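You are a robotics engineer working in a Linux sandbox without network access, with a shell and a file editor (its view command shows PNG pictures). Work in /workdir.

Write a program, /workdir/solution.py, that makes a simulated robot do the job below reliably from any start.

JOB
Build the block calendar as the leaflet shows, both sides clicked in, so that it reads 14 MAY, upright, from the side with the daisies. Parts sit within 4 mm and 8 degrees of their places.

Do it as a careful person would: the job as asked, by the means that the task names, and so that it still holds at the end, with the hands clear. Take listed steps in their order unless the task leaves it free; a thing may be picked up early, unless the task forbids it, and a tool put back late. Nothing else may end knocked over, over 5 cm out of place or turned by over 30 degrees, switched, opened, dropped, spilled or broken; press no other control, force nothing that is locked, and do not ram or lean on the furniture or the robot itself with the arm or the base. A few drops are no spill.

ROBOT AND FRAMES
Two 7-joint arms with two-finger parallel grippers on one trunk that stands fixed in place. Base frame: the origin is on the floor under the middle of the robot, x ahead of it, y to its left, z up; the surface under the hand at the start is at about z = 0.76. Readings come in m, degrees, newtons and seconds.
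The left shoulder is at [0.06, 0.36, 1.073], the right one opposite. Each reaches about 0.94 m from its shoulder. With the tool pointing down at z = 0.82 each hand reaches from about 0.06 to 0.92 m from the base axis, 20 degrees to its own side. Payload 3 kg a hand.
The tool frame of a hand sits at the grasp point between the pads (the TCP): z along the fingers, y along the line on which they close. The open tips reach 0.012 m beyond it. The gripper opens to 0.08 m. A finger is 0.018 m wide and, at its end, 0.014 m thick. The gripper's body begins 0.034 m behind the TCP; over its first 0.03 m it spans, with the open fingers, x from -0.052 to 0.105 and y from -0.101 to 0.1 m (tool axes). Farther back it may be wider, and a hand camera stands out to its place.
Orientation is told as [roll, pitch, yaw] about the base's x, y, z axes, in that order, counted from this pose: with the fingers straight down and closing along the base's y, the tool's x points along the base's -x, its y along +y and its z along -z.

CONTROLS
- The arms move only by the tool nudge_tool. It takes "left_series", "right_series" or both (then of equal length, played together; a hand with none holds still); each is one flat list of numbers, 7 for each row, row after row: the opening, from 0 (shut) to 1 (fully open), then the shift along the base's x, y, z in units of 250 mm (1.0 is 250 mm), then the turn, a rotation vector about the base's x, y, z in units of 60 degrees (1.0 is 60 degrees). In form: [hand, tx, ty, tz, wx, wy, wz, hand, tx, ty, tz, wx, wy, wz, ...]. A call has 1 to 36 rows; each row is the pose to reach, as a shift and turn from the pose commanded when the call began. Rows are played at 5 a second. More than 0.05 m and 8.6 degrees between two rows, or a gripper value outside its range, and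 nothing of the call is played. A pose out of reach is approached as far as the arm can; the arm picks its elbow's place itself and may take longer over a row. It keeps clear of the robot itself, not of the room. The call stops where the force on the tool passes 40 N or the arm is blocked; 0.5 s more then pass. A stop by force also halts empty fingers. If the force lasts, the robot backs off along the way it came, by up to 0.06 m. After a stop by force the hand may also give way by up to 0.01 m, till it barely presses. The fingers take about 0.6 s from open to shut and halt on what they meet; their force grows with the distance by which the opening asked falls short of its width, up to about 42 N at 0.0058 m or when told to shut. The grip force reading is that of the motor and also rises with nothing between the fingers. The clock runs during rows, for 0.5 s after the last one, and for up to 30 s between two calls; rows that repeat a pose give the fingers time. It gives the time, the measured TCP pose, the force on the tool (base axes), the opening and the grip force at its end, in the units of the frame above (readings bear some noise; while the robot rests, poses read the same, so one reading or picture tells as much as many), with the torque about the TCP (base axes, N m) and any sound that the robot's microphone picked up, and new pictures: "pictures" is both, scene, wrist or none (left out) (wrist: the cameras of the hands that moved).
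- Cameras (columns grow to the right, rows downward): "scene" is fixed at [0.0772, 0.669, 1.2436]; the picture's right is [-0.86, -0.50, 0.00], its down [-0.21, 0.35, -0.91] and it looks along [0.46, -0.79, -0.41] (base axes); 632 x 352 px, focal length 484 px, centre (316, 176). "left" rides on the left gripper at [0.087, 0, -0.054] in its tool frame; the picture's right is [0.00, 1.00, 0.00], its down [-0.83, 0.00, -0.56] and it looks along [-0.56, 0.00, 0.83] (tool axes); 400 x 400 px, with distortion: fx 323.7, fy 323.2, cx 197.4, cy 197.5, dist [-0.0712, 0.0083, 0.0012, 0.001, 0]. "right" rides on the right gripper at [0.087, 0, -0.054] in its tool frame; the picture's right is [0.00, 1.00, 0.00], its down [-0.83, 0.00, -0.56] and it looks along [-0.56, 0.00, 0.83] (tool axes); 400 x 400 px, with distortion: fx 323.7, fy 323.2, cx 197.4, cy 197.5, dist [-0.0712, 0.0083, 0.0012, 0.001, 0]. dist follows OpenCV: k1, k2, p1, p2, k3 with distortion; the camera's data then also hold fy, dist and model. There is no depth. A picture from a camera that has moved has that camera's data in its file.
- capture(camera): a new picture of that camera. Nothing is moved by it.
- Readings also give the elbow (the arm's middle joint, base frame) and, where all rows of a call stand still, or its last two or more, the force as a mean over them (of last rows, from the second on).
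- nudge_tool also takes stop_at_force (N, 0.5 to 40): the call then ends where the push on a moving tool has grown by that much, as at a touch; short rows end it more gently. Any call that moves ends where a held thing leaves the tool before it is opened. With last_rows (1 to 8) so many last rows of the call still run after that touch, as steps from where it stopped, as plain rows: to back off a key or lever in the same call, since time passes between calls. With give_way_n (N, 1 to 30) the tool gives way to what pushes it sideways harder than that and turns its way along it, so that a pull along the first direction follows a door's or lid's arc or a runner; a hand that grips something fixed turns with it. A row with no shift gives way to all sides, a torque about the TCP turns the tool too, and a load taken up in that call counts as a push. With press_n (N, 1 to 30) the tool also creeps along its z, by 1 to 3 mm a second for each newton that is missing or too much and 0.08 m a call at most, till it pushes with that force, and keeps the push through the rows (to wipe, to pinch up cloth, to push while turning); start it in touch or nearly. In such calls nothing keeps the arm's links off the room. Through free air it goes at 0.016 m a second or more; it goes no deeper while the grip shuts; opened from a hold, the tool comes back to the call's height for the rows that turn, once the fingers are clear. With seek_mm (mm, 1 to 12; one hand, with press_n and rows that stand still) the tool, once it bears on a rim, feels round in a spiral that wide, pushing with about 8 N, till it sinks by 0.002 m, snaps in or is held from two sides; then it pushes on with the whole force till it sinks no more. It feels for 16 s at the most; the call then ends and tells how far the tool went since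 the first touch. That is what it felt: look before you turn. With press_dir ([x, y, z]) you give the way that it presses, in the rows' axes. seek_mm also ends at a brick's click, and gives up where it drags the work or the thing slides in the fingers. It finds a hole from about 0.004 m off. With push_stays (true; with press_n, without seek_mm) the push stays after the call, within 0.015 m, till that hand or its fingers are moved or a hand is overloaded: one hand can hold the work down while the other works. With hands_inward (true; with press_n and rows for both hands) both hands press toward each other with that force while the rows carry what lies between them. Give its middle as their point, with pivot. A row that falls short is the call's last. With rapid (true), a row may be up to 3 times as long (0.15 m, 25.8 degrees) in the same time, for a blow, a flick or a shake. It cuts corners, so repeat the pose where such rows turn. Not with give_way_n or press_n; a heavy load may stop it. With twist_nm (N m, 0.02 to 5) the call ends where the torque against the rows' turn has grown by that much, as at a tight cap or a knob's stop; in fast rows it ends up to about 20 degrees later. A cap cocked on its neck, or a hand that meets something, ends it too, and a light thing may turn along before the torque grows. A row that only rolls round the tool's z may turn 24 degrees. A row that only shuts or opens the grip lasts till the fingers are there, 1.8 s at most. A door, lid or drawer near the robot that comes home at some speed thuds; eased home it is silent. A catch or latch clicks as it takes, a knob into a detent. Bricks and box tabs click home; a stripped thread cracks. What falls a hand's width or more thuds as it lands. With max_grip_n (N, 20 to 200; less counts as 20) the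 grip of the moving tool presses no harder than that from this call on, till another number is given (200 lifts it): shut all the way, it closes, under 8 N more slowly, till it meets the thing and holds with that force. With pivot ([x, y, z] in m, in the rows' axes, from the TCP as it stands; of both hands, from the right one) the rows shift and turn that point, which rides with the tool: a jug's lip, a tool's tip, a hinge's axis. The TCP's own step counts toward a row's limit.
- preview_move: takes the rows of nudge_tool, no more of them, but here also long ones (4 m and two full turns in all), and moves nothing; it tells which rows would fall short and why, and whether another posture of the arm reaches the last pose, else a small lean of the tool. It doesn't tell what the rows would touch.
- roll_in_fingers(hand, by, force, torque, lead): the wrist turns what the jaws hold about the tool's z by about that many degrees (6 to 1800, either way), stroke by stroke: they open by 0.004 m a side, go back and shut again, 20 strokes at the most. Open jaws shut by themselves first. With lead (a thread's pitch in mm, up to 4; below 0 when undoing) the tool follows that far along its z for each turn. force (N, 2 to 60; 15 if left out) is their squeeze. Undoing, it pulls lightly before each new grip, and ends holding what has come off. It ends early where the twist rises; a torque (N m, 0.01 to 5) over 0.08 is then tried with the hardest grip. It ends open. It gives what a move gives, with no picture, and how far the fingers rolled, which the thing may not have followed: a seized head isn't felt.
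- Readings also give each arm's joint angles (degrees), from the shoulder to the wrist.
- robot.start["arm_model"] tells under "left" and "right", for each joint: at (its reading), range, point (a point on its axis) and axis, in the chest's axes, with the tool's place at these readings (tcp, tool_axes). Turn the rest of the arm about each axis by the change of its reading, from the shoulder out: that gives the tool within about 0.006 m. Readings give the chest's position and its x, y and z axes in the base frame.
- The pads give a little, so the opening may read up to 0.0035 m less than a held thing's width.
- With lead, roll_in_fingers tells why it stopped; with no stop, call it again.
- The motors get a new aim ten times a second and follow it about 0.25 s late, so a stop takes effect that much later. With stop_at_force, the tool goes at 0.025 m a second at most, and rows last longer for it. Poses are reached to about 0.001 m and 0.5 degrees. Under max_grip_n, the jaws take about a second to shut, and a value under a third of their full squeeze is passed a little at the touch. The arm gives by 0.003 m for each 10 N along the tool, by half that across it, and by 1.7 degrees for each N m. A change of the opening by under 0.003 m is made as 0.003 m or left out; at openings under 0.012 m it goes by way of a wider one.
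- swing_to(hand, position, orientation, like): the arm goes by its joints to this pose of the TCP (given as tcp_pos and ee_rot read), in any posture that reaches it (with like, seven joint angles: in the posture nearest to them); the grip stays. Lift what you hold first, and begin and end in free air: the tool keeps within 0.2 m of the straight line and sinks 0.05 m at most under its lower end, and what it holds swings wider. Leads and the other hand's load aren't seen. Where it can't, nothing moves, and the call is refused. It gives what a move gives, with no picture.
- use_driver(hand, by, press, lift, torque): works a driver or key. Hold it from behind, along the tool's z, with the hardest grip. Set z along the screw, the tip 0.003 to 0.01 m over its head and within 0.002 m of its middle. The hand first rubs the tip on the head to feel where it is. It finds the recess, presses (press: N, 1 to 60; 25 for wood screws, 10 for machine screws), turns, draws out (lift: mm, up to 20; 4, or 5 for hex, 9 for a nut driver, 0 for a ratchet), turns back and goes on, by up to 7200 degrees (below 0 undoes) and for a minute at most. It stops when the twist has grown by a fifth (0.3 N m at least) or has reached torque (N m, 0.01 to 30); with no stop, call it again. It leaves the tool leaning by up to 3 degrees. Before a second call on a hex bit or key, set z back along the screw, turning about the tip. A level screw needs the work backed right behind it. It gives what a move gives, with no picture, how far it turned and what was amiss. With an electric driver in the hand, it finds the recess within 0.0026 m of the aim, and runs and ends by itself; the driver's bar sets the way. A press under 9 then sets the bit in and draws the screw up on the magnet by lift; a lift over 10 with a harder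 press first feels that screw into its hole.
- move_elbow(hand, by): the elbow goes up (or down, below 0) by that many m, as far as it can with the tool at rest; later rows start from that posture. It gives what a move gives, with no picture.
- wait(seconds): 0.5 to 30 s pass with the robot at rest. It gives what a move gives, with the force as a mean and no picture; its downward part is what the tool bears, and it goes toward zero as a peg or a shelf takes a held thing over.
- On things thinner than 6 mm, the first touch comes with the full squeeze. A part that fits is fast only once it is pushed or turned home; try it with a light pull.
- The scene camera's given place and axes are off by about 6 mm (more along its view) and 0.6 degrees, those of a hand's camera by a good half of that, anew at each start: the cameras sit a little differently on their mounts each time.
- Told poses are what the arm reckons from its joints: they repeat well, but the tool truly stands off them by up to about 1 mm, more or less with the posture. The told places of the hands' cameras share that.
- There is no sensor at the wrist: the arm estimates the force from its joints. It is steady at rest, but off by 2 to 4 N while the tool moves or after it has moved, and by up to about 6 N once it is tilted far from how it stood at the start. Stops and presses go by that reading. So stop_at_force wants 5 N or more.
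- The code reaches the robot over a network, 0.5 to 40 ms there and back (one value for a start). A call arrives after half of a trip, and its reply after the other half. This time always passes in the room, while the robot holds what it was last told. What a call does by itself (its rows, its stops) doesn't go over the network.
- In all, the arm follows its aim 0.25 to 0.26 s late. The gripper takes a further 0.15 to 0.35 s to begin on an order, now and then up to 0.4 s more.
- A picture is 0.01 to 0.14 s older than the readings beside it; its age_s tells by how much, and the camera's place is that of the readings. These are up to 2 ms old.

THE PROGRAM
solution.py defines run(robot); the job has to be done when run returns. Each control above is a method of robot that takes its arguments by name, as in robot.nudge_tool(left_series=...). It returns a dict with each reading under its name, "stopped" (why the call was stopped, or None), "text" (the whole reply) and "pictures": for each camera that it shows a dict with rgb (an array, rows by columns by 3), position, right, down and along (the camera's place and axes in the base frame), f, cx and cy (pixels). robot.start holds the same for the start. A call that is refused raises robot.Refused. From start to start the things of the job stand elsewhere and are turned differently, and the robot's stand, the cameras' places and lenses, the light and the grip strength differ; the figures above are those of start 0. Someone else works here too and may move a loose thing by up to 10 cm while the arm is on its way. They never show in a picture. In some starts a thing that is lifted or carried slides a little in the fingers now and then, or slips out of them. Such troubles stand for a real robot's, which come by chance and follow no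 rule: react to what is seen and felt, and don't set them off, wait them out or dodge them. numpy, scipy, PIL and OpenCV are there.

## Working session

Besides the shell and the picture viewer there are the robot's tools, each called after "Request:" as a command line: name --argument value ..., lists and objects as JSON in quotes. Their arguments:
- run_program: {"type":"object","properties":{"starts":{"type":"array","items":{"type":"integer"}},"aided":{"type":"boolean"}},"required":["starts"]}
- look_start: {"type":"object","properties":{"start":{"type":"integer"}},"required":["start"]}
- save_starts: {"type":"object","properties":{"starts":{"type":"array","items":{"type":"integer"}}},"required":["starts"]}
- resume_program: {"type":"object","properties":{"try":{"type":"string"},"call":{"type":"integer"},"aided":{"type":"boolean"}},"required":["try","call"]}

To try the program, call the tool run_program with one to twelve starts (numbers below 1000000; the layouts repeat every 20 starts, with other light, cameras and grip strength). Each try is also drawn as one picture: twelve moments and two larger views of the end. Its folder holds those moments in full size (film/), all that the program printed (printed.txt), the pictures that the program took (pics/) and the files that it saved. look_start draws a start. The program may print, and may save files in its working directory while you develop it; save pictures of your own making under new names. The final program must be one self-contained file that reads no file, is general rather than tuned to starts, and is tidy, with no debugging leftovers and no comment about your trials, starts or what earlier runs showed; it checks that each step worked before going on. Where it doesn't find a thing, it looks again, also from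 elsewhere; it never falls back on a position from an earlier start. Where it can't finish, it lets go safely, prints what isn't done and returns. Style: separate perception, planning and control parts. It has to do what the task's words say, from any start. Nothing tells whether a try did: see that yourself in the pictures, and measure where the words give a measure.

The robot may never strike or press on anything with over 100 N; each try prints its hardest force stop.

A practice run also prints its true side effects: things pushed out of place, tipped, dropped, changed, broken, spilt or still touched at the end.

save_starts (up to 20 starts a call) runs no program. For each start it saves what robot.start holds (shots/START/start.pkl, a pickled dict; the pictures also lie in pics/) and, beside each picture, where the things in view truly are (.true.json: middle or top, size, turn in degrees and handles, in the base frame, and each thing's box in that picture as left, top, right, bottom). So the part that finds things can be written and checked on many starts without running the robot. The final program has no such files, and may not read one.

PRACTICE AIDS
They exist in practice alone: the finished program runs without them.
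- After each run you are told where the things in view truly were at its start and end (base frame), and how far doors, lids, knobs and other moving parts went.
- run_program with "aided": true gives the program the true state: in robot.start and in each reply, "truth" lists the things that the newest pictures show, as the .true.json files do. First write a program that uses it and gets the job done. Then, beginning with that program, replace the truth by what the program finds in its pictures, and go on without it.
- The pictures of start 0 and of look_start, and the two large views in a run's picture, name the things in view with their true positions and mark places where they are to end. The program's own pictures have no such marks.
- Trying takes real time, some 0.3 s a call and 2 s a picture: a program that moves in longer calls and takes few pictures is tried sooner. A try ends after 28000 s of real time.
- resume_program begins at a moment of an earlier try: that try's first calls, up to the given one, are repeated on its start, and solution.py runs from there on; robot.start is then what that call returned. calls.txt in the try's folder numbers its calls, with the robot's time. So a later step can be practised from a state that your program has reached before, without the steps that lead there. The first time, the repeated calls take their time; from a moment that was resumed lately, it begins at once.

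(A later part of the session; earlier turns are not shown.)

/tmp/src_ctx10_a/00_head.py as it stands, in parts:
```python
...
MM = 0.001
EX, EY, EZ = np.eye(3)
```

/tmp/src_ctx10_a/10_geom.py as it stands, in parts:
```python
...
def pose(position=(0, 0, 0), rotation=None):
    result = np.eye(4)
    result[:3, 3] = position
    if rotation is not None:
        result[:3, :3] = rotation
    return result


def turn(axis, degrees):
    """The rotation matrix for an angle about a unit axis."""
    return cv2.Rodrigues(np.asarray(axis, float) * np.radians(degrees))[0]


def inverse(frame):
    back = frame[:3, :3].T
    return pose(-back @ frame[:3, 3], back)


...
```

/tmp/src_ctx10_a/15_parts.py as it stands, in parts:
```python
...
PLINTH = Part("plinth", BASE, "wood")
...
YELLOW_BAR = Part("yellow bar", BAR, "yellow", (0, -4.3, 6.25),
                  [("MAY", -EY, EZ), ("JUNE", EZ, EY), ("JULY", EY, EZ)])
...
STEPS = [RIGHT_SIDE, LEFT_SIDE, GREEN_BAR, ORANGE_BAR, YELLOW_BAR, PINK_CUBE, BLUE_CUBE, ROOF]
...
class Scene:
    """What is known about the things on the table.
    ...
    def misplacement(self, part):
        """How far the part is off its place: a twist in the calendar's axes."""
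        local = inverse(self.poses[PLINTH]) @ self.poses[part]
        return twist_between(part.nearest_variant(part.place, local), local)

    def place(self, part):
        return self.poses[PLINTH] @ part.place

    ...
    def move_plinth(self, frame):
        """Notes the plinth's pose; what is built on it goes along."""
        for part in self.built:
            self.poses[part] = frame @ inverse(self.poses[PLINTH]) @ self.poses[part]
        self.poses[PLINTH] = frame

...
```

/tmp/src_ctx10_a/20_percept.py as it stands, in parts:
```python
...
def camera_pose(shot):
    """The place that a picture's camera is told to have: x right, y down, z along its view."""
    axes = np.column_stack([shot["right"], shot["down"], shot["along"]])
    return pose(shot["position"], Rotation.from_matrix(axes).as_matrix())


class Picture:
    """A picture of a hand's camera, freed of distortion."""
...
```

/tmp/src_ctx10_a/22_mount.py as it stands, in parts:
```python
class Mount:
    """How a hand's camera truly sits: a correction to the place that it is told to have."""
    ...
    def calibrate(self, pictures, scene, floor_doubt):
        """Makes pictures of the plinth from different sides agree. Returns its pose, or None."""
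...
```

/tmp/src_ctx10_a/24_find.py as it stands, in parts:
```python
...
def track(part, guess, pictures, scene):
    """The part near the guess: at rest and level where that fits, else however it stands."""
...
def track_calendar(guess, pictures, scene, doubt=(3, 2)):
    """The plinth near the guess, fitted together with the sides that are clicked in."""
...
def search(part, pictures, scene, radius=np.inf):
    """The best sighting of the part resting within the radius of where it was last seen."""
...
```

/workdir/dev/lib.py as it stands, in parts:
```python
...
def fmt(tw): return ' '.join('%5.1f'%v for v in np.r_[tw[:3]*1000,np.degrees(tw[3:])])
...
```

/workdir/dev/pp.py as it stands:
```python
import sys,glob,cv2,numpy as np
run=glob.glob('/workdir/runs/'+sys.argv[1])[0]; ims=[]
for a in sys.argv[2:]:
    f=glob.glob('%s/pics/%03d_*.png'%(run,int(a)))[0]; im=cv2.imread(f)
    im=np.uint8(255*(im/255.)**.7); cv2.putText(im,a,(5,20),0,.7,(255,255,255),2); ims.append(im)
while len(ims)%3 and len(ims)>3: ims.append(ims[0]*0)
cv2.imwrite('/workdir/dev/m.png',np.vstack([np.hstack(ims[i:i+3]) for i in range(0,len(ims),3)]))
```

```bash
cd /workdir && cat src/24_find.py src/22_mount.py; cat runs/051_start176/pics/246_right.json
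```

```text
FAINT, SEEN, PLAIN, CLEAR, SHARP = 0.25, 0.5, 0.68, 0.75, 0.85
READ = {BAR: 0.2, CUBE: 0.35, SIDE: 2.5}


def view_blockers(scene, without):
    blockers = [scene.things(without, "solids"), LEAFLET.moved(scene.board)]
    if scene.gift_box is not None:
        blockers.append(GIFT_BOX.shape.blocks.moved(scene.gift_box))
    return Boxes.union(blockers)


def best_of(sightings):
    return max(sightings, key=lambda sighting: sighting.rank, default=Sighting(None))


def refine(part, guess, pictures, scene, uncertainty, reach=14):
    """The part as the pictures show it near the guess."""
    blockers = view_blockers(scene, [part])
    sighting = fit_edges(part.shape, guess, pictures, uncertainty, blockers, reach)
    sighting.colour, sighting.in_view = colour_share(part, sighting.pose, pictures, blockers)
    return sighting


def track(part, guess, pictures, scene):
    """The part near the guess: at rest and level where that fits, else however it stands."""
    def at_rest(frame):
        return refine(part, scene.settled(part, frame), pictures, scene,
                      spread((3, 3, 0.4), (0.3, 0.3, 4)))

    level = at_rest(guess)
    # A bar's long edges fit anywhere along it, and its letters can pass for an end.
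    if part.shape is BAR and level.in_view > 0.9:
        slid = best_of(at_rest(level.pose @ pose(shift * MM * EX)) for shift in (-7, 7))
        if slid.rank > level.rank and slid.colour > level.colour + 0.03:
            level = slid
    level.pose = scene.between_sides(part, level.pose)
    if level.support > (PLAIN if scene.is_settled(part, guess) else SHARP):
        return level
    free = refine(part, guess, pictures, scene, spread(3, 6))
    distance, angle = distance_and_angle(level.pose, free.pose)
    doubt = 0.25 if distance < 3.5 * MM and angle < 5 else 0.12
    return level if level.merit > free.merit - doubt else free


def facing_right(plinth, pictures, scene):
    """The plinth's pose or the opposite one, whichever has the rail where the pictures show it."""
    return max((plinth, about_face(plinth)), key=lambda guess: sum(
        refine(PLINTH, guess, [picture], scene, spread(5, (1, 1, 2)), 24).support
        for picture in pictures))


def built_up(scene):
    """What is built on the plinth, as boxes in its frame."""
    return Boxes.union(part.shape.solids.moved(part.place) for part in scene.built)


def track_calendar(guess, pictures, scene, doubt=(3, 2)):
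    """The plinth near the guess, fitted together with the sides that are clicked in."""
    sides = [part for part in scene.built if part.shape is SIDE]
    whole = copy.copy(BASE)
    whole.edges = np.concatenate([apply(part.place, part.shape.edges) for part in [PLINTH] + sides])
    whole.solids = Boxes.union([BASE.solids, built_up(scene)])
    blockers, (shift, spin) = view_blockers(scene, [PLINTH] + scene.built), doubt
    sighting = fit_edges(whole, scene.settled(PLINTH, guess), pictures,
                         spread((shift, shift, 0.5), (0.2, 0.2, spin)), blockers, 6 * shift)
    blockers = Boxes.union([blockers, built_up(scene).moved(sighting.pose)])
    sighting.colour = colour_share(PLINTH, sighting.pose, pictures, blockers)[0]
    sighting.in_view = sighting.length / 60
    return sighting


def search_calendar(picture, scene):
    """The best sighting of the calendar, wherever it stands in the picture."""
    guesses = level_candidates(PLINTH, scene.floor, picture, scene.on_board,
                               scene.things([PLINTH] + scene.built), built_up(scene))
    return best_of(track_calendar(guess, [picture], scene, (5, 4))
                   for guess in guesses + [scene.poses[PLINTH]])


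def search_gift_box(pictures, scene):
    """The best sighting of the gift box on the table behind the board."""
    return best_of(refine(GIFT_BOX, guess, pictures, scene, spread((8, 8, 1), (0.2, 0.2, 4)), 24)
                   for picture in pictures for guess in level_candidates(
                       GIFT_BOX, scene.floor - BOARD_SIZE[2], picture,
                       lambda points: ~scene.on_board(points), scene.things()))


def track_load(part, guess, picture, scene):
    """The held part. Between the pads it is apt to slide down or to turn, and hardly else."""
    across = picture.tool[:3, 1]
    lever = guess[:3, 3] - apply(picture.tool, 5 * MM * EZ)
    sink, swing = np.append(-EZ * MM, (0, 0, 0)), np.radians([*np.cross(across, lever), *across])
    lopsided = min(0.1 + abs(np.cross(lever, EZ) @ across) / (20 * MM), 1.0)
    play = spread((1.3, 0.6, 0.2), (0.4, 0.1, 0.4), picture.tool[:3, :3])
    near = refine(part, guess, [picture], scene,
                  np.column_stack([play, 0.6 * sink, lopsided * swing]), 18)
    if near.support > SHARP and distance_and_angle(guess, near.pose)[0] < 3.5 * MM:
        return near
    loose = np.column_stack([1.5 * play, 3 * sink, 5 * lopsided * swing])
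    tries = [refine(part, twisted(guess, depth * sink + angle * swing), [picture], scene, loose, 28)
             for angle in (0, 12, -12) for depth in (0, 5, 10)]

    def credit(sighting):
        turned = distance_and_angle(guess, sighting.pose)[1] > 4 * lopsided + 1
        risen = sighting.pose[2, 3] > guess[2, 3] + 1.5 * MM
        return sighting.support + 0.08 * (int(sighting is near) - int(turned) - int(risen))

    return max(tries + [near], key=credit)


def read_ends(part, frame, pictures, scene):
    """Turns a side's fitted pose so that its longer tab is where the pictures show it.

    Returns that pose and its lead: how many pieces of edge fewer it leaves unexplained.
    """
    def unexplained(sighting):
        return sighting.length * (1 - sighting.support) if sighting.length else 99.0

    kept, turned = (min((refine(part, way @ pose(shift * MM * EZ), pictures, scene,
                                spread(1.5, 2), 10) for shift in (0, 3, -3)), key=unexplained)
                    for way in (frame, frame @ OTHER_END_UP))
    lead = unexplained(kept) - unexplained(turned)
    return (turned.pose if lead > 0 else frame), abs(lead)


def sobered(picture, part, scene):
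    """A copy in which the part's colour counts for less where it might be there without it.

    That is on the fingers, the rack, the leaflet, things of a like colour and off the board.
    """
    alike = [part.colour] + [other for colour, other, _ in LOOKALIKES if colour == part.colour]
    unlike = [other for other in scene.poses if other is part or other.colour not in alike]
    decoys = Boxes.union([view_blockers(scene, unlike), picture.fingers]).grown(2 * MM)
    columns, rows = np.meshgrid(*(np.arange(1.5, size, 4) for size in picture.size))
    ends = picture.on_plane(np.column_stack([columns.ravel(), rows.ravel()]), scene.floor + 3 * MM)
    doubtful = decoys.hide(ends, picture.camera[:3, 3]) | ~scene.on_board(ends)
    limit = cv2.erode(np.float32(1 - 0.5 * doubtful.reshape(rows.shape)), np.ones((3, 3)))
    sober = copy.copy(picture)
    sober.edginess = picture.edginess
    sober.likeness = {part.colour: np.minimum(picture.likeness[part.colour],
                                              cv2.resize(limit, picture.size))}
    return sober


def suspicion(part, frame, picture, sober):
    """What speaks against a pose: its colour goes on past its outline, or would be there anyway."""
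    covered, spilt, _ = rough_fits(part, frame[None], sober)
    return 0.25 * spilt[0] + 0.4 * (rough_fits(part, frame[None], picture)[0] - covered)[0]


def find_patch(part, pictures, scene):
    """A rough pose at the largest patch of the part's colour that nothing else explains."""
    best, largest = None, 150 * MM ** 2
    for picture in pictures:
        mask = np.uint8(sobered(picture, part, scene).likeness[part.colour] > 0.6)
        _, _, stats, middles = cv2.connectedComponentsWithStats(
            cv2.morphologyEx(mask, cv2.MORPH_OPEN, np.ones((5, 5), np.uint8)))
        spots = picture.on_plane(middles[1:], scene.floor + 15 * MM)
        scales = picture.homogeneous(spots)[:, 2] / picture.lens[0, 0]
        for spot, area in zip(spots, stats[1:, cv2.CC_STAT_AREA] * scales ** 2):
            if area > largest and scene.untried(part, spot[None])[0]:
                best, largest = pose(spot, part.shape.stance), area
    return best


def search(part, pictures, scene, radius=np.inf):
    """The best sighting of the part resting within the radius of where it was last seen."""
    last = scene.poses.get(part, scene.last_seen.get(part))
    slack = max(picture.mount.slack for picture in pictures) / MM
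    uncertainty = spread((2 + slack, 2 + slack, slack), (2, 2, 6))
    others = scene.things([part])
    sightings = [refine(part, socket, pictures, scene, uncertainty)
                 for socket in scene.sockets(part)]

    def strayed(points):
        return 0.0 if last is None else np.linalg.norm((points - last[:3, 3])[..., :2], axis=-1)

    def allowed(covers, points):
        return covers(points) & (strayed(points) < radius) & scene.untried(part, points)

    for picture in pictures:
        sober = sobered(picture, part, scene)
        same_hand = [other for other in pictures if other.mount is picture.mount]
        for floor, covers in scene.floors(part):
            odd = floor > scene.floor and (last is None or not scene.over_plinth(last[:3, 3]))
            for guess in level_candidates(part, floor, sober, functools.partial(allowed, covers),
                                          others):
                sighting = refine(part, guess, same_hand, scene, uncertainty)
                sighting.doubt = (suspicion(part, sighting.pose, picture, sober) + 0.12 * odd
                                  + 0.5 * max(strayed(guess[:3, 3]) - 0.12, 0))
                sightings.append(sighting)
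    return best_of(sighting for sighting in sightings if sighting.merit > FAINT)


def search_tumbled(part, guess, pictures, scene):
    """The part about where the guess is, however it leans, from pictures of different sides."""
    blockers = view_blockers(scene, [part])
    sober = [sobered(picture, part, scene) for picture in pictures]

    def judged(sighting):
        gaps = part.shape.solids.clearance(sighting.pose, blockers)[0]
        corners = apply(sighting.pose, part.shape.corners)
        propped = (gaps < 3 * MM or scene.is_settled(part, sighting.pose)
                   or 0 < scene.on_board(corners).mean() < 1)
        sighting.doubt = 0.25 * (gaps < -3 * MM or not propped) + 0.8 * np.mean(
            [suspicion(part, sighting.pose, *pair) for pair in zip(pictures, sober)])
        return sighting

    guesses = tumbled_candidates(part, guess[:3, 3], scene.floor - BOARD_SIZE[2], sober,
                                 Boxes.union([blockers, BOARD.blocks.moved(scene.board)]))
    if part.shape is SIDE:
        guesses += [frame @ OTHER_END_UP for frame in guesses]
    best = best_of(judged(refine(part, frame, pictures, scene, spread(3, 6)))
                   for frame in guesses + [guess] + scene.sockets(part))
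    best, plain = (judged(track(part, frame, pictures, scene)) for frame in (best.pose, guess))
    return plain if plain.rank > best.rank - 0.08 else best


class Mount:
    """How a hand's camera truly sits: a correction to the place that it is told to have."""

    def __init__(self):
        self.correction = np.eye(4)
        self.slack = 6 * MM

    def calibrate(self, pictures, scene, floor_doubt):
        """Makes pictures of the plinth from different sides agree. Returns its pose, or None."""
        plinth, blockers = scene.poses[PLINTH], scene.things(without=[PLINTH])
        doubts = spread((4, 4, 8), 0.6), spread((20, 20, floor_doubt / MM), (0.15, 0.15, 10))
        prior = np.diag(np.concatenate([np.diag(doubt) for doubt in doubts]) ** -2)
        level = BASE.resting(turn(EZ, heading(plinth[:, 0])), *plinth[:2, 3], scene.floor)
        for doubt, reach in ((spread(5, (1, 1, 2)), 24), (spread(1.5, 1), 8), (spread(1, 1), 6)):
            fits = [(picture, fit_edges(BASE, plinth, [picture], doubt, blockers, reach))
                    for picture in pictures]
            terms = [self._equations(picture, fit, plinth) for picture, fit in fits
                     if fit.support > 0.5]
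            if len(terms) < 4:
                break
            slopes, misfits = (np.array(field) for field in zip(*terms))
            drift = np.concatenate([twist_between(np.eye(4), self.correction),
                                    twist_between(level, plinth)])
            weights = np.ones(len(terms))
            for _ in range(5):
                change = np.linalg.solve(
                    np.einsum("n,nij,nik->jk", weights, slopes, slopes) + prior,
                    np.einsum("n,nij,ni->j", weights, slopes, misfits) - prior @ drift)
                left_over = np.linalg.norm(misfits - slopes @ change, axis=1)
                weights = 1 / (1 + (left_over / 4) ** 2)
            self.correction = self.correction @ twisted(np.eye(4), change[:6])
            plinth = twisted(plinth, change[6:])
        else:
            if (left_over < 5).sum() >= max(4, len(pictures) - 2):
                self.slack = 1.5 * MM
                return plinth
        self.correction = np.eye(4)
        return None

    @staticmethod
    def _equations(picture, fit, plinth):
        """How one sighting depends on the mount's and the plinth's errors, in its own sigmas."""
        axes, eye = picture.camera[:3, :3], picture.camera[:3, 3]
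        lever = np.cross(axes.T, plinth[:3, 3] - eye).T
        effect = np.block([[axes, lever], [np.zeros((3, 3)), axes]])
        scatter = np.linalg.inv(fit.information + np.eye(6)) + spread(0.25, 0.1) ** 2
        weight = np.linalg.inv(np.linalg.cholesky(scatter))
        return weight @ np.hstack([-effect, np.eye(6)]), weight @ twist_between(plinth, fit.pose)
{"position": [0.4614, 0.0321, 0.9257], "right": [-0.4996, 0.8662, -0.0001], "down": [0.5671, 0.3273, 0.7558], "along": [0.6548, 0.3776, -0.6547], "f": 323.7, "cx": 197.4, "cy": 197.5, "fy": 323.2, "dist": [-0.0712, 0.0083, 0.0012, 0.001, 0], "model": "radial", "age_s": 0.054}
```

```bash
cd /workdir && cat src/20_percept.py
```

```text
# ======================================================================================
# Perception
# ======================================================================================

# Colours as (log red/green, log blue/green), with their spread along and across the hue.
COLOURS = {
    "teal": (-0.42, -0.10, 0.11, 0.08), "cream": (0.05, -0.12, 0.10, 0.07),
    "wood": (0.24, -0.39, 0.11, 0.06), "green": (-0.39, -0.62, 0.18, 0.10),
    "orange": (0.46, -0.76, 0.15, 0.08), "yellow": (0.15, -1.05, 0.28, 0.09),
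    "pink": (0.47, 0.04, 0.14, 0.08), "blue": (-0.46, 0.30, 0.14, 0.08),
    "purple": (0.42, 0.68, 0.22, 0.10),
}
# What a colour may pass for from afar, where it is thin or in glare, and how much that counts.
LOOKALIKES = [("orange", "wood", 0.5), ("pink", "cream", 0.3), ("wood", "cream", 0.3),
              ("yellow", "cream", 0.25)]


def camera_pose(shot):
    """The place that a picture's camera is told to have: x right, y down, z along its view."""
    axes = np.column_stack([shot["right"], shot["down"], shot["along"]])
    return pose(shot["position"], Rotation.from_matrix(axes).as_matrix())


class Picture:
    """A picture of a hand's camera, freed of distortion."""

    def __init__(self, shot, mount, tool, gap):
        lens = np.array([[shot["f"], 0, shot["cx"]], [0, shot.get("fy", shot["f"]), shot["cy"]],
                         [0, 0, 1.0]])
        height, width = shot["rgb"].shape[:2]
        maps = cv2.initUndistortRectifyMap(lens, np.array(shot.get("dist", np.zeros(5))), None,
                                           lens, (width, height), cv2.CV_32FC1)
        self.rgb = cv2.remap(shot["rgb"].astype(np.float32), *maps, cv2.INTER_CUBIC,
                             borderMode=cv2.BORDER_REPLICATE).clip(0, 255)
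        self.told = camera_pose(shot)
        self.lens, self.size, self.tool, self.mount = lens, np.array([width, height]), tool, mount
        self.fingers = finger_boxes(gap).moved(tool)
        self.range = (self.told[2, 3] - TABLE_HEIGHT) / max(-self.told[2, 2], 0.3)

    @property
    def camera(self):
        return self.told @ self.mount.correction

    def homogeneous(self, points):
        camera = self.camera
        return (np.asarray(points) - camera[:3, 3]) @ camera[:3, :3] @ self.lens.T

    def project(self, points):
        scaled = self.homogeneous(points)
        return scaled[..., :2] / np.maximum(scaled[..., 2:], 1e-3)

    def on_plane(self, pixels, height):
        """Where the pixels' rays meet the level plane at that height."""
        camera = self.camera
        rays = np.insert(pixels, 2, 1.0, axis=1) @ np.linalg.inv(self.lens).T @ camera[:3, :3].T
        return camera[:3, 3] + rays * ((height - camera[2, 3]) / np.minimum(rays[:, 2:], -1e-3))

    def shows(self, points, blockers=None, border=3):
        """Tells for each point whether it is in the picture and not hidden."""
        pixels = self.project(points)
        seen = ((pixels > border) & (pixels < self.size - 1 - border)).all(1)
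        hiders = [self.fingers.grown(self.mount.slack)] + ([blockers] if blockers else [])
        seen[seen] = ~Boxes.union(hiders).hide(points[seen], self.camera[:3, 3])
        return seen

    def likeness(self):
        """For each colour and pixel, how probable it is that the pixel has that colour."""
        return classify_colours(self.rgb, LOOKALIKES if self.range > 0.27 else [])

    def edginess(self):
        """How near each pixel is to an edge: one image for each 30 degrees, stacked in rows."""
        smooth = cv2.GaussianBlur(self.rgb, (0, 0), 1.0)
        down, right = np.gradient(2 * smooth / (3 + 0.02 * smooth.mean(2, keepdims=True)),
                                  axis=(0, 1))
        window, images = (1 + 2 * round(1.2 * MM * self.lens[0, 0] / self.range),) * 2, []
        for way in np.exp(1j * np.radians(range(0, 180, 30))):
            change = (right + 1j * down) * np.complex64(way).conj()
            contrast = np.linalg.norm(change.imag, axis=2) - np.linalg.norm(change.real, axis=2)
            images.append(cv2.blur(cv2.dilate(1 - 2 / (2 + contrast.clip(0)), np.ones(window)),
                                   window))
        return np.vstack(images)


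def sample(image, pixels, interpolation=cv2.INTER_LINEAR):
    """The image's values at an array of pixels that has at least two leading axes."""
    grid = pixels.reshape(len(pixels), -1, 2).astype(np.float32)
    values = cv2.remap(image, grid, None, interpolation, borderMode=cv2.BORDER_REPLICATE)
    return values.reshape(pixels.shape[:-1] + image.shape[2:])


def classify_colours(rgb, lookalikes):
    """The colours' probabilities in a picture, whose cast is judged by the board's teal."""
    smooth = np.sqrt(cv2.GaussianBlur(rgb * rgb, (0, 0), 1.2))
    logs = np.log(smooth + 4)
    chroma = np.dstack([logs[..., 0] - logs[..., 1], logs[..., 2] - logs[..., 1]])
    cast = chroma - np.float32(COLOURS["teal"][:2])
    board = (np.abs(cast) < 0.2).all(2) & (smooth[..., 1] > 25) & (smooth[..., 1] < 245)
    if board.sum() > 3000:
        chroma -= 0.7 * np.median(cast[board], axis=0)
    noise = (2.5 / (smooth[..., 1] + 4)) ** 2
    glare = 0.1 * np.clip((smooth.max(2) - 235) / 20, 0, 1)
    scores = {}
    for name, (red, blue, along, across) in COLOURS.items():
        hue = unit(np.float32([red, blue]))
        offset = chroma - np.float32([red, blue])
        radial, lateral = offset @ hue, offset @ np.float32([-hue[1], hue[0]])
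        misfit = (radial ** 2 / (along ** 2 + noise + glare * (radial < 0) * (red ** 2 + blue ** 2))
                  + lateral ** 2 / (across ** 2 + noise + 0.1 * glare))
        scores[name] = (1 + misfit / 8) ** -5
    total = sum(scores.values()) + 0.002
    likeness = {name: (score / total).astype(np.float32) for name, score in scores.items()}
    for name, other, share in lookalikes:
        likeness[name] = likeness[name] + np.float32(share * scores[other] / total)
    return likeness


def spread(shift, spin, axes=np.eye(3)):
    """The uncertainty of a pose: millimetres along and degrees about the given axes."""
    scales = np.concatenate([np.broadcast_to(shift, 3) * MM, np.radians(np.broadcast_to(spin, 3))])
    return np.kron(np.eye(2), axes) * scales


class Traces:
    """The contrast across short pieces of a shape's edges, as the pictures show it.

    grain: by how many pixels a piece may be off; more than one where it is close to the lens
    """

    STEP = 0.5
    PIECE = 14
    SAMPLES = np.linspace(-0.9, 0.9, 9)

    def __init__(self, shape, frame, pictures, blockers, reach):
        self.offsets = np.arange(-reach, reach + self.STEP / 2, self.STEP)
        blockers = Boxes.union([shape.solids.moved(frame), blockers])
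        found = [self._trace(shape, frame, picture, blockers) for picture in pictures]
        self.slopes, self.contrast, self.weights = (np.concatenate(field) for field in zip(*found))
        self.grain = np.maximum(0.33 * MM * np.linalg.norm(self.slopes[:, :3], axis=1), 1.0)

    def _trace(self, shape, frame, picture, blockers):
        ends = apply(frame, shape.edges)
        lengths = np.linalg.norm(np.diff(picture.project(ends), axis=1)[:, 0], axis=1)
        lengths[(picture.homogeneous(ends)[..., 2] < 0.01).any(1)] = 0
        counts = np.where(lengths < 7, 0, np.clip(np.round(lengths / self.PIECE), 1, 30))
        edge = np.repeat(np.arange(len(ends)), counts.astype(int))
        rank = np.arange(len(edge)) - np.searchsorted(edge, edge)
        share = (1 - 4 / lengths[edge]) / counts[edge]
        along = (2 / lengths[edge])[:, None] + share[:, None] * (
            rank[:, None] + 0.5 + self.SAMPLES / 2)
        points = ends[edge, :1] + along[..., None] * np.diff(ends, axis=1)[edge]
        seen = picture.shows(points[:, ::4].reshape(-1, 3), blockers).reshape(-1, 3).all(1)
        insets = shape.edge_insets(apply(inverse(frame), picture.camera[:3, 3]))
        points = (points + (insets @ frame[:3, :3].T)[edge, None])[seen]
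        if not len(points):
            return np.zeros((0, 6)), np.zeros((0, len(self.offsets))), np.zeros(0)

        pixels = picture.project(points)
        way = pixels[:, -1] - pixels[:, 0]
        length = np.linalg.norm(way, axis=1)
        normal = way[:, ::-1] * (-1, 1) / length[:, None]
        steps = np.arange(-2, len(self.offsets) + 2) * self.STEP + self.offsets[0]
        grid = pixels[:, :, None] + normal[:, None, None] * steps[:, None]
        profile = sample(picture.rgb, grid).mean(1)
        change = np.linalg.norm(profile[:, 4:] - profile[:, :-4], axis=2)
        contrast = change / (3.0 + 0.02 * profile[:, 2:-2].mean(2))

        middle = points[:, len(self.SAMPLES) // 2]
        nudged = picture.project(middle[:, None] + np.eye(3) * 1e-5)
        slope = ((nudged - picture.project(middle)[:, None]) @ normal[..., None])[..., 0] / 1e-5
        slopes = np.hstack([slope, np.cross(middle - frame[:3, 3], slope)])
        return slopes, contrast, np.minimum(length / self.PIECE, 1.2)

    def best_twist(self, uncertainty):
        """Tries a grid of poses for the one that lays the most edge on contrast."""
        effect = self.slopes @ uncertainty
        directions = np.linalg.svd(effect * self.weights[:, None], full_matrices=False)[2][:3]
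        grids = []
        for direction in directions:
            moves = np.abs(effect @ direction)
            pixels = max(np.percentile(moves, 85), 0.75 * moves.max(), 1e-3)
            count = int(min(2.5 * pixels, self.offsets[-1]) / 1.2)
            grids.append(np.arange(-count, count + 1) * 1.2 / pixels)
        trials = np.stack(np.meshgrid(*grids), -1).reshape(-1, 3) @ directions
        merit = np.pad(self.contrast / (self.contrast + 4), ((0, 0), (1, 1)), constant_values=0.2)
        index = (trials @ effect.T - self.offsets[0]) / self.STEP + 1.5
        index = np.clip(index, 0, merit.shape[1] - 1).astype(int)
        score = merit[np.arange(len(merit)), index] @ self.weights / self.weights.sum()
        return uncertainty @ trials[np.argmax(score - 0.004 * (trials ** 2).sum(1))]

    def matches(self, twist, tolerance):
        """For each piece the place and the strength of the peak that fits this twist best."""
        before, peak, after = self.contrast[:, :-2], self.contrast[:, 1:-1], self.contrast[:, 2:]
        places = self.offsets[1:-1] + self.STEP / 2 * (before - after) / np.minimum(
            before - 2 * peak + after, -1e-6)
        strength = np.where((peak > before) & (peak >= after), np.clip((peak - 1) / 2, 0, 1), 0)
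        misfit = (places - (self.slopes @ twist)[:, None]) / self.grain[:, None]
        nearness = np.exp(-0.5 * (misfit / tolerance) ** 2)
        best = np.arange(len(peak)), np.argmax(strength * np.sqrt(peak) * nearness, axis=1)
        return places[best], strength[best]


class Sighting:
    """A fitted pose.

    support: the share of the visible edges that the pictures bear out
    length: how many pieces of edge are visible
    firmness: the support in that level direction in which it is least
    colour: the share of the visible faces that has the part's colour
    doubt: what speaks against it otherwise
    """

    def __init__(self, frame, support=0.0, length=0.0, information=np.zeros((6, 6))):
        self.pose, self.support, self.length, self.information = frame, support, length, information
        self.firmness = self.colour = self.in_view = self.doubt = 0.0

    @property
    def merit(self):
        return (self.support * min(self.colour / 0.7, 1.0) * min(self.in_view / 0.5, 1.0)
                - self.doubt)

    @property
    def rank(self):
        """Of two sightings of the same part, the one of higher rank is to be believed."""
        return self.merit + 0.6 * self.colour


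def fit_edges(shape, guess, pictures, uncertainty, blockers, reach=14):
    """The pose near the guess at which the shape's edges lie on those in the pictures."""
    traces = Traces(shape, guess, pictures, blockers, reach)
    if len(traces.weights) < 6:
        return Sighting(guess)
    frame = twisted(guess, traces.best_twist(uncertainty))
    prior = np.linalg.inv(uncertainty @ uncertainty.T)
    for tolerance in (2.5, 1.5, 1.0):
        traces = Traces(shape, frame, pictures, blockers, 5)
        if len(traces.weights) < 6:
            return Sighting(guess)
        twist, drift = np.zeros(6), twist_between(guess, frame)
        for _ in range(4):
            places, strength = traces.matches(twist, tolerance)
            misfit = (places - traces.slopes @ twist) / traces.grain
            weights = (traces.weights * strength / (1 + (2 * misfit / tolerance) ** 2) ** 1.5
                       / (0.6 * traces.grain) ** 2)
            information = traces.slopes.T @ (traces.slopes * weights[:, None])
            twist = np.linalg.solve(information + prior,
                                    traces.slopes.T @ (weights * places) - prior @ drift)
        frame = twisted(frame, twist)
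    borne_out = traces.weights * np.minimum(2 * strength, 1) * (np.abs(misfit) < 1.0)
    length = traces.weights.sum()
    sighting = Sighting(frame, borne_out.sum() / length, length, information)
    ways = traces.slopes[:, :2].T / np.linalg.norm(traces.slopes[:, :3], axis=1)
    sighting.firmness = np.linalg.eigvals(np.linalg.solve(
        ways * traces.weights @ ways.T + 2 * np.eye(2), ways * borne_out @ ways.T)).real.min()
    return sighting


def colour_share(part, frame, pictures, blockers):
    """How much of what should be the part has its colour, and how much of it is in view.

    Glare may hide any colour.
    """
    points = apply(frame, part.shape.skin)
    values, in_view = [], 0.0
    for picture in pictures:
        seen = picture.shows(points, blockers)
        if seen.any():
            pixels = picture.project(points[seen])[None]
            values.append(np.maximum(sample(picture.likeness[part.colour], pixels),
                                     0.55 * (sample(picture.rgb, pixels).max(2) > 245)))
            in_view = max(in_view, seen.mean())
    return (float(np.hstack(values).mean()) if values else 0.0), in_view


def rough_fits(part, frames, picture, skin=None):
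    """How well the part fits the picture at each of many poses, in three shares.

    They tell how much of its skin has its colour, how much of a rim round it has that colour,
    too, and how much of its outline lies on edges. Pixels are complex numbers here.
    """
    views = np.float32(picture.lens @ inverse(picture.camera)[:3] @ frames)

    def project(points):
        x, y, z = (views @ np.float32(np.insert(points, 3, 1, axis=1).T)).swapaxes(0, 1)
        return (x + 1j * y) / np.maximum(z, 0.01)

    def share(image, pixels, layer=0):
        inside = ((pixels.real > 0) & (pixels.real < picture.size[0] - 1)
                  & (pixels.imag > 0) & (pixels.imag < picture.size[1] - 1))
        grid = np.stack([pixels.real, pixels.imag + layer * picture.size[1]], -1)
        return np.where(inside, sample(image, grid), 0.25).mean(1)

    corners, rows = project(part.shape.corners), np.arange(len(frames))[:, None]
    ways = np.complex64(np.exp(-2j * np.pi * np.arange(16) / 16))
    hull = corners[rows, (corners[:, None] * ways[:, None]).real.argmax(2)]
    legs = np.roll(hull, -1, axis=1) - hull
    ends = np.abs(legs).cumsum(1)
    stations = ends[:, -1:] * np.float32(np.arange(0.5, 32) / 32)
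    leg = rows, (ends[:, None] < stations[..., None]).sum(2)
    along = legs[leg] / np.abs(legs[leg])
    outline = hull[leg] + legs[leg] - along * (ends[leg] - stations)
    rim = outline - 1j * along * (4 * MM * picture.lens[0, 0] / views[:, 2, 3:])
    likeness = picture.likeness[part.colour]
    return (share(likeness, project(part.shape.skin[::2] if skin is None else skin)),
            share(likeness, rim),
            share(picture.edginess, outline, np.round(np.angle(along) * 6 / np.pi) % 6))


def rough_merits(*arguments):
    covered, spilt, edged = rough_fits(*arguments)
    return covered - 0.7 * spilt + 0.8 * edged - np.maximum(0.45 - covered, 0) * 3


def level_candidates(part, floor, picture, allowed, others, cover=None):
    """The poses that fit best of those in which the part lies at that height, clear of others.

    cover: boxes in the part's frame that hide some of it
    """
    shape = part.shape
    rotation, period = shape.stance, min(shape.period, 180)
    pixels = np.argwhere(picture.likeness[part.colour][::2, ::2] > 0.3)[:, ::-1] * 2.0
    middle = rotation @ shape.blocks.centres[0]
    centres = picture.on_plane(pixels, floor + shape.depth(rotation) + middle[2])
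    centres = centres[np.linalg.norm(centres - picture.camera[:3, 3], axis=1) < 0.6]
    pitch = max(2.5 * MM, np.sort(shape.half)[1] / 6)
    cells = np.unique(np.round(centres[allowed(centres), :2] / pitch), axis=0)
    if not len(cells):
        return []
    centres = np.insert(cells * pitch, 2, centres[0, 2], axis=1)
    frames, merits = [], []
    for angle in range(0, period, 6):
        turned = pose(rotation=turn(EZ, angle) @ rotation) @ pose(-shape.blocks.centres[0])
        frames.append(np.tile(turned, (len(centres), 1, 1)))
        frames[-1][:, :3, 3] += centres
        eye = apply(inverse(turned), picture.camera[:3, 3] - centres.mean(0))
        skin = cover and shape.skin[~cover.hide(shape.skin, eye)]
        merits.append(rough_merits(part, frames[-1], picture, skin))
    found = best_distinct(shape, np.concatenate(frames), np.concatenate(merits), others,
                          6 if part is PLINTH else 4)
    return found + [about_face(frame) for frame in found if shape.period > period]


def tumbled_candidates(part, point, floor, pictures, others):
    """Poses near the point, turned any way, that fit the pictures. Found by annealing."""
    shape, random = part.shape, np.random.default_rng(len(pictures))
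    frames, merits = np.tile(pose(point), (1500, 1, 1)), np.full(1500, -np.inf)
    for step, size in enumerate(np.append([9, 9, 9], np.geomspace(0.7, 0.04, 120))):
        if step in (20, 50):
            best = np.argsort(-merits)[:len(merits) // 3]
            frames, merits = frames[best], merits[best]
        trials, moves = frames.copy(), random.normal(size=(2, len(frames), 3))
        trials[:, :3, 3] += moves[0] * min(size, 0.7) * 15 * MM
        spins = Rotation.from_rotvec(moves[1] * size / 2).as_matrix()
        trials[:, :3, :3] = spins @ frames[:, :3, :3]
        lowest = floor - (trials[:, 2, :3] @ shape.corners.T).min(1)
        trials[:, 2, 3] = np.maximum(trials[:, 2, 3], lowest)
        new = np.mean([rough_merits(part, trials, picture) for picture in pictures], axis=0)
        frames[new > merits], merits = trials[new > merits], np.maximum(new, merits)
    return best_distinct(shape, frames, merits, others, 8)


def best_distinct(shape, frames, merits, others, count):
    """The best of the poses that are clear of the other things and unlike each other."""
    best = np.argsort(-merits)[:min((merits > 0.15).sum(), 3000)]
    frames, found = frames[best][shape.solids.clearance(frames[best], others) > -5 * MM], []
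    while len(found) < count and len(frames):
        found.append(frames[0])
        twins = (frames[0] @ shape.symmetries)[:, :3, :3]
        alike = np.einsum("nij,sij->ns", frames[:, :3, :3], twins).max(1) > 2.93
        near = np.linalg.norm(frames[:, :3, 3] - frames[0, :3, 3], axis=1) < shape.radius / 4
        frames = frames[~(near & alike)]
    return found


def find_board(pictures):
    """The board's pose from the teal in the pictures, or None if its outline isn't whole."""
    pitch, height = 3 * MM, TABLE_HEIGHT + BOARD_SIZE[2]
    x, y = np.meshgrid(np.arange(0.1, 1.2, pitch), np.arange(-0.8, 0.8, pitch), indexing="ij")
    points = np.stack([x, y, np.full_like(x, height)], -1)
    teal = np.zeros(x.shape, np.float32)
    for picture in pictures:
        seen = picture.shows(points.reshape(-1, 3)).reshape(x.shape)
        teal = np.maximum(teal, seen * sample(picture.likeness["teal"], picture.project(points)))
    mask = cv2.morphologyEx(np.uint8(teal > 0.5), cv2.MORPH_OPEN, np.ones((5, 5), np.uint8))
    count, labels, stats, _ = cv2.connectedComponentsWithStats(mask)
    if count < 2:
        return None
    patch = points[labels == 1 + stats[1:, cv2.CC_STAT_AREA].argmax()][:, :2]
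    corners = cv2.boxPoints(cv2.minAreaRect(np.float32(patch / MM))) * MM
    short, long = sorted(np.diff(corners[:3], axis=0), key=np.linalg.norm)
    if np.abs(np.linalg.norm([long, short], axis=1) - BOARD_SIZE[:2]).max() > 0.025:
        return None
    right = unit(long) * -np.sign(long[1])
    return pose((*corners.mean(0), height), turn(EZ, heading(right)))
```

```bash
cd /workdir && grep -n "def is_settled" -A14 src/15_parts.py; grep -n "def between_sides" -A22 src/15_parts.py; grep -n "def settled" -A22 src/15_parts.py;  grep -n "def misplacement" -A8 src/15_parts.py; grep -n "def note" -A16 src/15_parts.py
cat > dev/off176.py <<'E'
exec(open('/workdir/dev/lib.py').read())
RUN='/workdir/runs/051_start176'
COT=pose((.087,0,-.054),Rotation.from_matrix(np.column_stack([[0,1,0],[-.83,0,-.56],[-.56,0,.83]])).as_matrix())
M=Mount()
def pic(n):
    f=glob.glob('%s/pics/%03d_*.png'%(RUN,n))[0]; s=json.load(open(f[:-3]+'json')); s['rgb']=cv2.imread(f)[:,:,::-1].copy()
    return Picture(s,M,camera_pose(s)@inverse(COT),.08)
sc=Scene(pose((.545,.11,.766),turn(EZ,-90))); sc.poses[PLINTH]=pose((.577,.11,.782),turn(EZ,-90))
ps=[pic(n) for n in (39,41,44,46,49,51,54,57)]
sc.poses[PLINTH]=M.calibrate(ps,sc,.2*MM); print(sc.poses[PLINTH][:3,3])
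for p in STEPS[:5]: sc.poses[p]=sc.place(p)
sc.built=STEPS[:4]
for n in (237,239,246,247,248,249,251,252,253):
    P=pic(n); c=track_calendar(sc.poses[PLINTH],[P],sc); sc.move_plinth(c.pose)
    s=track(YELLOW_BAR,sc.poses[YELLOW_BAR],[P],sc); keep=sc.poses[YELLOW_BAR]; sc.poses[YELLOW_BAR]=s.pose
    print(n,'cal %.2f %.2f'%(c.support,c.firmness),c.pose[:3,3],'y sup %.2f col %.2f view %.2f merit %.2f'%(s.support,s.colour,s.in_view,s.merit),fmt(sc.misplacement(YELLOW_BAR)))
    f=search(YELLOW_BAR,[P],sc)
    if f.pose is not None:
        l=track(YELLOW_BAR,f.pose,[P],sc)
        for nm,x in(('found',f),('level',l)):
            sc.poses[YELLOW_BAR]=x.pose; print('     ',nm,'sup %.2f col %.2f rank %.2f vs %.2f'%(x.support,x.colour,x.rank,s.rank),fmt(sc.misplacement(YELLOW_BAR)))
    sc.poses[YELLOW_BAR]=s.pose
E
python3 dev/off176.py
```

```text
209:    def is_settled(self, part, frame):
210-        distance, angle = distance_and_angle(frame, self.settled(part, frame))
211-        return distance < 1.5 * MM and angle < 2
212-
213-    def between_sides(self, part, frame):
214-        """The pose, moved across by the little that keeps the part out of the two sides."""
215-        if part.shape in (BAR, CUBE) and LEFT_SIDE in self.built:
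216-            x, y, z = apply(inverse(self.poses[PLINTH]) @ frame, part.shape.corners).T
217-            excess = max(x.max() - HALF_WAY_ACROSS, 0) + min(x.min() + HALF_WAY_ACROSS, 0)
218-            if abs(excess) < 4 * MM and ENTRANCE < y.mean() < 30 * MM and z.max() < LEVELS[2]:
219-                return shifted(frame, -excess * self.poses[PLINTH][:3, 0])
220-        return frame
221-
222-    def misplacement(self, part):
223-        """How far the part is off its place: a twist in the calendar's axes."""
213:    def between_sides(self, part, frame):
214-        """The pose, moved across by the little that keeps the part out of the two sides."""
215-        if part.shape in (BAR, CUBE) and LEFT_SIDE in self.built:
216-            x, y, z = apply(inverse(self.poses[PLINTH]) @ frame, part.shape.corners).T
217-            excess = max(x.max() - HALF_WAY_ACROSS, 0) + min(x.min() + HALF_WAY_ACROSS, 0)
218-            if abs(excess) < 4 * MM and ENTRANCE < y.mean() < 30 * MM and z.max() < LEVELS[2]:
219-                return shifted(frame, -excess * self.poses[PLINTH][:3, 0])
220-        return frame
221-
222-    def misplacement(self, part):
223-        """How far the part is off its place: a twist in the calendar's axes."""
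224-        local = inverse(self.poses[PLINTH]) @ self.poses[part]
225-        return twist_between(part.nearest_variant(part.place, local), local)
226-
227-    def place(self, part):
228-        return self.poses[PLINTH] @ part.place
229-
230-    def set_downs(self, part):
231-        """The poses in which the part may be let go; a bar is pushed in from there."""
232-        return [variant for spot in (BAR_DOORSTEPS if part.shape is BAR else [part.place])
233-                for variant in part.variants(self.poses[PLINTH] @ spot)]
234-
235-    def note(self, part, frame):
199:    def settled(self, part, frame):
200-        """The nearest pose in which the part rests level on what may be under it."""
201-        rotation, floors = levelled(frame[:3, :3]), self.floors(part)
202-        heights = [height for height, covers in floors if covers(frame[:3, 3])] or floors[0][:1]
203-        centres = [height + part.shape.depth(rotation) for height in heights]
204-        if part.shape is SIDE and abs(rotation[2, 2]) > 0.5:
205-            centres = [slot[2, 3] + 2 * MM * (rotation[2, 2] < 0) for slot in self.sockets(part)
206-                       if np.linalg.norm((slot - frame)[:2, 3]) < 8 * MM] or centres
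207-        return pose((*frame[:2, 3], min(centres, key=lambda z: abs(z - frame[2, 3]))), rotation)
208-
209-    def is_settled(self, part, frame):
210-        distance, angle = distance_and_angle(frame, self.settled(part, frame))
211-        return distance < 1.5 * MM and angle < 2
212-
213-    def between_sides(self, part, frame):
214-        """The pose, moved across by the little that keeps the part out of the two sides."""
215-        if part.shape in (BAR, CUBE) and LEFT_SIDE in self.built:
216-            x, y, z = apply(inverse(self.poses[PLINTH]) @ frame, part.shape.corners).T
217-            excess = max(x.max() - HALF_WAY_ACROSS, 0) + min(x.min() + HALF_WAY_ACROSS, 0)
218-            if abs(excess) < 4 * MM and ENTRANCE < y.mean() < 30 * MM and z.max() < LEVELS[2]:
219-                return shifted(frame, -excess * self.poses[PLINTH][:3, 0])
220-        return frame
221-
222:    def misplacement(self, part):
223-        """How far the part is off its place: a twist in the calendar's axes."""
224-        local = inverse(self.poses[PLINTH]) @ self.poses[part]
225-        return twist_between(part.nearest_variant(part.place, local), local)
226-
227-    def place(self, part):
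228-        return self.poses[PLINTH] @ part.place
229-
230-    def set_downs(self, part):
235:    def note(self, part, frame):
236-        """Notes the part's pose. Which face is which stays known unless it has moved far."""
237-        if part in self.poses:
238-            frame = least_turned(frame @ part.shape.symmetries, self.poses[part])
239-            distance, angle = distance_and_angle(self.poses[part], frame)
240-            if distance > 15 * MM or angle > 20:
241-                self.read.discard(part)
242-        self.poses[part] = frame
243-
244-    def drop(self, part, frame):
245-        """Notes that the part has fallen from there; it is first looked for right below."""
246-        self.poses[part] = self.settled(part, frame)
247-        self.read.discard(part)
248-
249-    def forget(self, part):
250-        """Notes that the part isn't where it was thought to be."""
251-        if part in self.leads:
[0.577 0.108 0.782]
237 cal 0.89 0.86 [0.58  0.106 0.782] y sup 0.83 col 0.98 view 1.00 merit 0.83   0.4   0.0  -0.0  -0.0   0.2   0.1
      found sup 0.95 col 0.99 rank 1.53 vs 1.42  11.4  -0.1   1.6  -0.8   2.7 -179.9
      level sup 0.78 col 0.99 rank 1.38 vs 1.42  11.1   0.0  -0.0  -0.3  -0.1 -180.0
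239 cal 0.92 0.85 [0.579 0.106 0.781] y sup 1.00 col 0.96 view 1.00 merit 1.00   0.1   0.4  -0.0   0.0   0.1   0.2
      found sup 1.00 col 0.96 rank 1.47 vs 1.57   0.5   0.4  -0.0  -2.3   1.0 -178.5
      level sup 1.00 col 0.96 rank 1.58 vs 1.57   0.3   0.3   0.0  -0.2   0.1 -179.8
246 cal 0.92 0.86 [0.579 0.106 0.781] y sup 0.95 col 0.97 view 1.00 merit 0.95  -0.1   0.3  -0.0   0.0   0.1   0.1
      found sup 0.91 col 0.99 rank 1.40 vs 1.53  -3.0   0.3  -0.0  -0.3   0.5 -179.7
      level sup 1.00 col 0.97 rank 1.58 vs 1.53  -0.0   0.3  -0.0  -0.2   0.0 -179.8
247 cal 0.93 0.90 [0.579 0.106 0.781] y sup 0.95 col 0.97 view 1.00 merit 0.95  -0.1   0.3  -0.0   0.0   0.1   0.2
      found sup 0.95 col 0.99 rank 1.45 vs 1.53  -3.4   0.4  -0.1  -0.4   0.8 -179.7
      level sup 1.00 col 0.97 rank 1.58 vs 1.53  -0.0   0.3   0.0  -0.1   0.0 -179.8
248 cal 0.94 0.90 [0.579 0.106 0.781] y sup 0.96 col 0.97 view 1.00 merit 0.96  -0.0   0.3   0.0   0.0   0.1   0.1
      found sup 0.96 col 0.99 rank 1.46 vs 1.54  -3.5   0.2   0.1  -0.1   0.6 -179.9
      level sup 0.97 col 0.99 rank 1.56 vs 1.54  -0.8   0.3  -0.0  -0.1   0.1 -180.0
249 cal 0.92 0.87 [0.579 0.106 0.781] y sup 0.90 col 0.96 view 1.00 merit 0.90  -0.1   0.3   0.0   0.0   0.1   0.1
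      found sup 0.95 col 0.99 rank 1.45 vs 1.48  -3.5   0.2   0.1  -0.2   0.8 -179.8
      level sup 0.99 col 0.96 rank 1.57 vs 1.48  -0.0   0.2   0.0  -0.1   0.0 -179.9
251 cal 0.92 0.88 [0.579 0.106 0.781] y sup 0.93 col 0.96 view 1.00 merit 0.93  -0.1   0.3   0.0   0.0   0.1   0.1
      found sup 0.93 col 0.98 rank 1.41 vs 1.51  -2.5   0.7  -0.4  -0.8   1.0 -179.5
      level sup 0.96 col 0.96 rank 1.54 vs 1.51  -0.1   0.3  -0.0  -0.1   0.0 -179.9
252 cal 0.92 0.87 [0.579 0.106 0.781] y sup 0.94 col 0.97 view 1.00 merit 0.94  -0.1   0.3  -0.0   0.0   0.1   0.1
      found sup 0.88 col 0.97 rank 1.40 vs 1.52 -11.3   0.2   0.1  -1.6   1.0 -178.8
      level sup 0.84 col 0.98 rank 1.43 vs 1.52 -11.7   0.2   0.0  -0.1   0.0 -179.6
253 cal 0.93 0.89 [0.579 0.106 0.781] y sup 0.95 col 0.96 view 1.00 merit 0.95  -0.0   0.3   0.0   0.0   0.1   0.2
      found sup 0.95 col 0.99 rank 1.44 vs 1.53  -3.5   0.2   0.1  -0.2   0.6 -179.8
      level sup 1.00 col 0.97 rank 1.58 vs 1.53  -0.1   0.2   0.0  -0.1   0.0 -179.9
```

```bash
cd /workdir && ls runs/051_start182/pics | grep png | sort -n | tail -n +24 | tr '\n' ' '; sed -n 1,75p src/15_parts.py
```

```text
057_right.png 063_left.png 073_left.png 085_left.png 088_left.png 090_left.png 100_left.png 111_left.png 114_right.png 117_right.png 119_right.png 120_right.png 123_right.png 132_right.png 139_right.png 142_right.png 151_right.png 160_right.png 162_right.png 173_right.png 175_right.png 179_left.png 180_left.png 185_right.png 193_right.png 202_right.png 204_right.png 215_right.png 217_right.png 228_right.png 230_right.png 241_right.png 243_right.png 254_right.png 256_right.png 267_right.png 269_right.png 280_right.png 282_right.png 292_right.png 294_right.png 297_right.png 299_right.png 301_right.png 311_right.png 319_right.png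 321_right.png 332_right.png 334_right.png 336_right.png 339_right.png 349_right.png 356_right.png 358_right.png 362_left.png 370_left.png 379_left.png 381_left.png 384_right.png 392_right.png 400_right.png 402_right.png 

def slotted_shape(blocks, slots, edges=None):
    """A shape whose first block has two slots, given as spans, side by side along x."""
    x0, x1, y0, y1, z0, z1 = blocks[0]
    left, right = slots
    solids = [(x0, x1, y0, left[2], z0, z1), (x0, x1, left[3], y1, z0, z1),
              (x0, left[0], y0, y1, z0, z1), (left[1], right[0], y0, y1, z0, z1),
              (right[1], x1, y0, y1, z0, z1)] + blocks[1:]
    return Shape(blocks, edges, solids)


def roof_shape():
    slab = (-58, 58, -25, 25, -5, 5)
    slots = [(x - 4.6, x + 4.6, -12.6, 12.6, -5, 5) for x in (-SIDE_X, SIDE_X)]
    edges = [edge for block in [slab] + slots for edge in block_edges(block)]
    return slotted_shape([slab], slots, edges)


def plinth_shape():
    """The plinth with the rail at its back. Its lowest edges lie in shade."""
    rail = (-37.5, 37.5, 27.5, 33.8, 0, 12)
    slots = [(x - 4.4, x + 4.4, -4.35, 20.35, -10.5, 0) for x in (-SIDE_X, SIDE_X)]
    edges = block_edges((-58, 58, -38, 38, -15, 0)) + block_edges(rail)[4:]
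    edges += [edge for slot in slots for edge in block_edges(slot)[4:8]]
    return slotted_shape([(-58, 58, -38, 38, -16, 0), rail], slots, edges)


def side_shape():
    """A side with its short tab below and its long, bevelled tab above."""
    half = [(12, -37.5), (12, -27.5), (21, -27.5), (21, 27.5), (12, 27.5), (12, 39.3), (10.8, 40.5)]
    outline = half + [(-y, z) for y, z in reversed(half)]
    return Shape([(-4.1, 4.1, -21, 21, -27.5, 27.5), (-4.1, 4.1, -12, 12, -37.5, 40.5)],
                 prism_edges(outline, 0, -4.1, 4.1))


class Part:
    """A thing with a shape and a colour.

    place: where it belongs, in millimetres from the middle of the plinth's top
    marks: what is printed on its faces as (glyph, outward normal, the glyph's up)
    Seen from the daisies, a part in its place has x to the right, y to the back and z up.
    """

    def __init__(self, name, shape, colour, place=(0, 0, 0), marks=()):
        self.name, self.shape, self.colour, self.marks = name, shape, colour, marks
        self.place = pose(np.array(place) * MM)

    def variants(self, frame):
        """All poses that serve as well as this one."""
        return [frame] if self.marks else [frame @ same for same in self.shape.symmetries]

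    def nearest_variant(self, frame, other):
        return least_turned(self.variants(frame), other)


def cube_marks(front, right, back, left, top):
    return [(front, -EY, EZ), (right, EX, EZ), (back, EY, EZ), (left, -EX, EZ), (top, EZ, EY)]


SIDE_X = 42.9
SIDE, SLAB, BASE = side_shape(), roof_shape(), plinth_shape()
OTHER_END_UP = pose(3 * MM * EZ, turn(EX, 180))
BAR = Shape([(-38, 38, -6.25, 6.25, -6.25, 6.25)], rounding=0.4)
CUBE = Shape([(-19, 19, -19, 19, -19, 19)], rounding=0.9)

PLINTH = Part("plinth", BASE, "wood")
LEFT_SIDE = Part("left side", SIDE, "cream", (-SIDE_X, 8, 27.5))
RIGHT_SIDE = Part("right side", SIDE, "cream", (SIDE_X, 8, 27.5))
GREEN_BAR = Part("green bar", BAR, "green", (0, 20.9, 6.25))
ORANGE_BAR = Part("orange bar", BAR, "orange", (0, 8.3, 6.25))
YELLOW_BAR = Part("yellow bar", BAR, "yellow", (0, -4.3, 6.25),
                  [("MAY", -EY, EZ), ("JUNE", EZ, EY), ("JULY", EY, EZ)])
PINK_CUBE = Part("pink cube", CUBE, "pink", (-19.4, 8, 31.5), cube_marks(*"16720"))
BLUE_CUBE = Part("blue cube", CUBE, "blue", (19.4, 8, 31.5), cube_marks(*"40123"))
```

```bash
cd /workdir && python3 dev/pp.py 051_start182 111 114 160 162 173 175 179 180 185 193 202 402 && python3 -c "
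import cv2; im=cv2.imread('/workdir/dev/m.png'); cv2.imwrite('/workdir/dev/m.png',cv2.resize(im,None,fx=.75,fy=.75,interpolation=cv2.INTER_AREA))"
```

```text
(no output)
```

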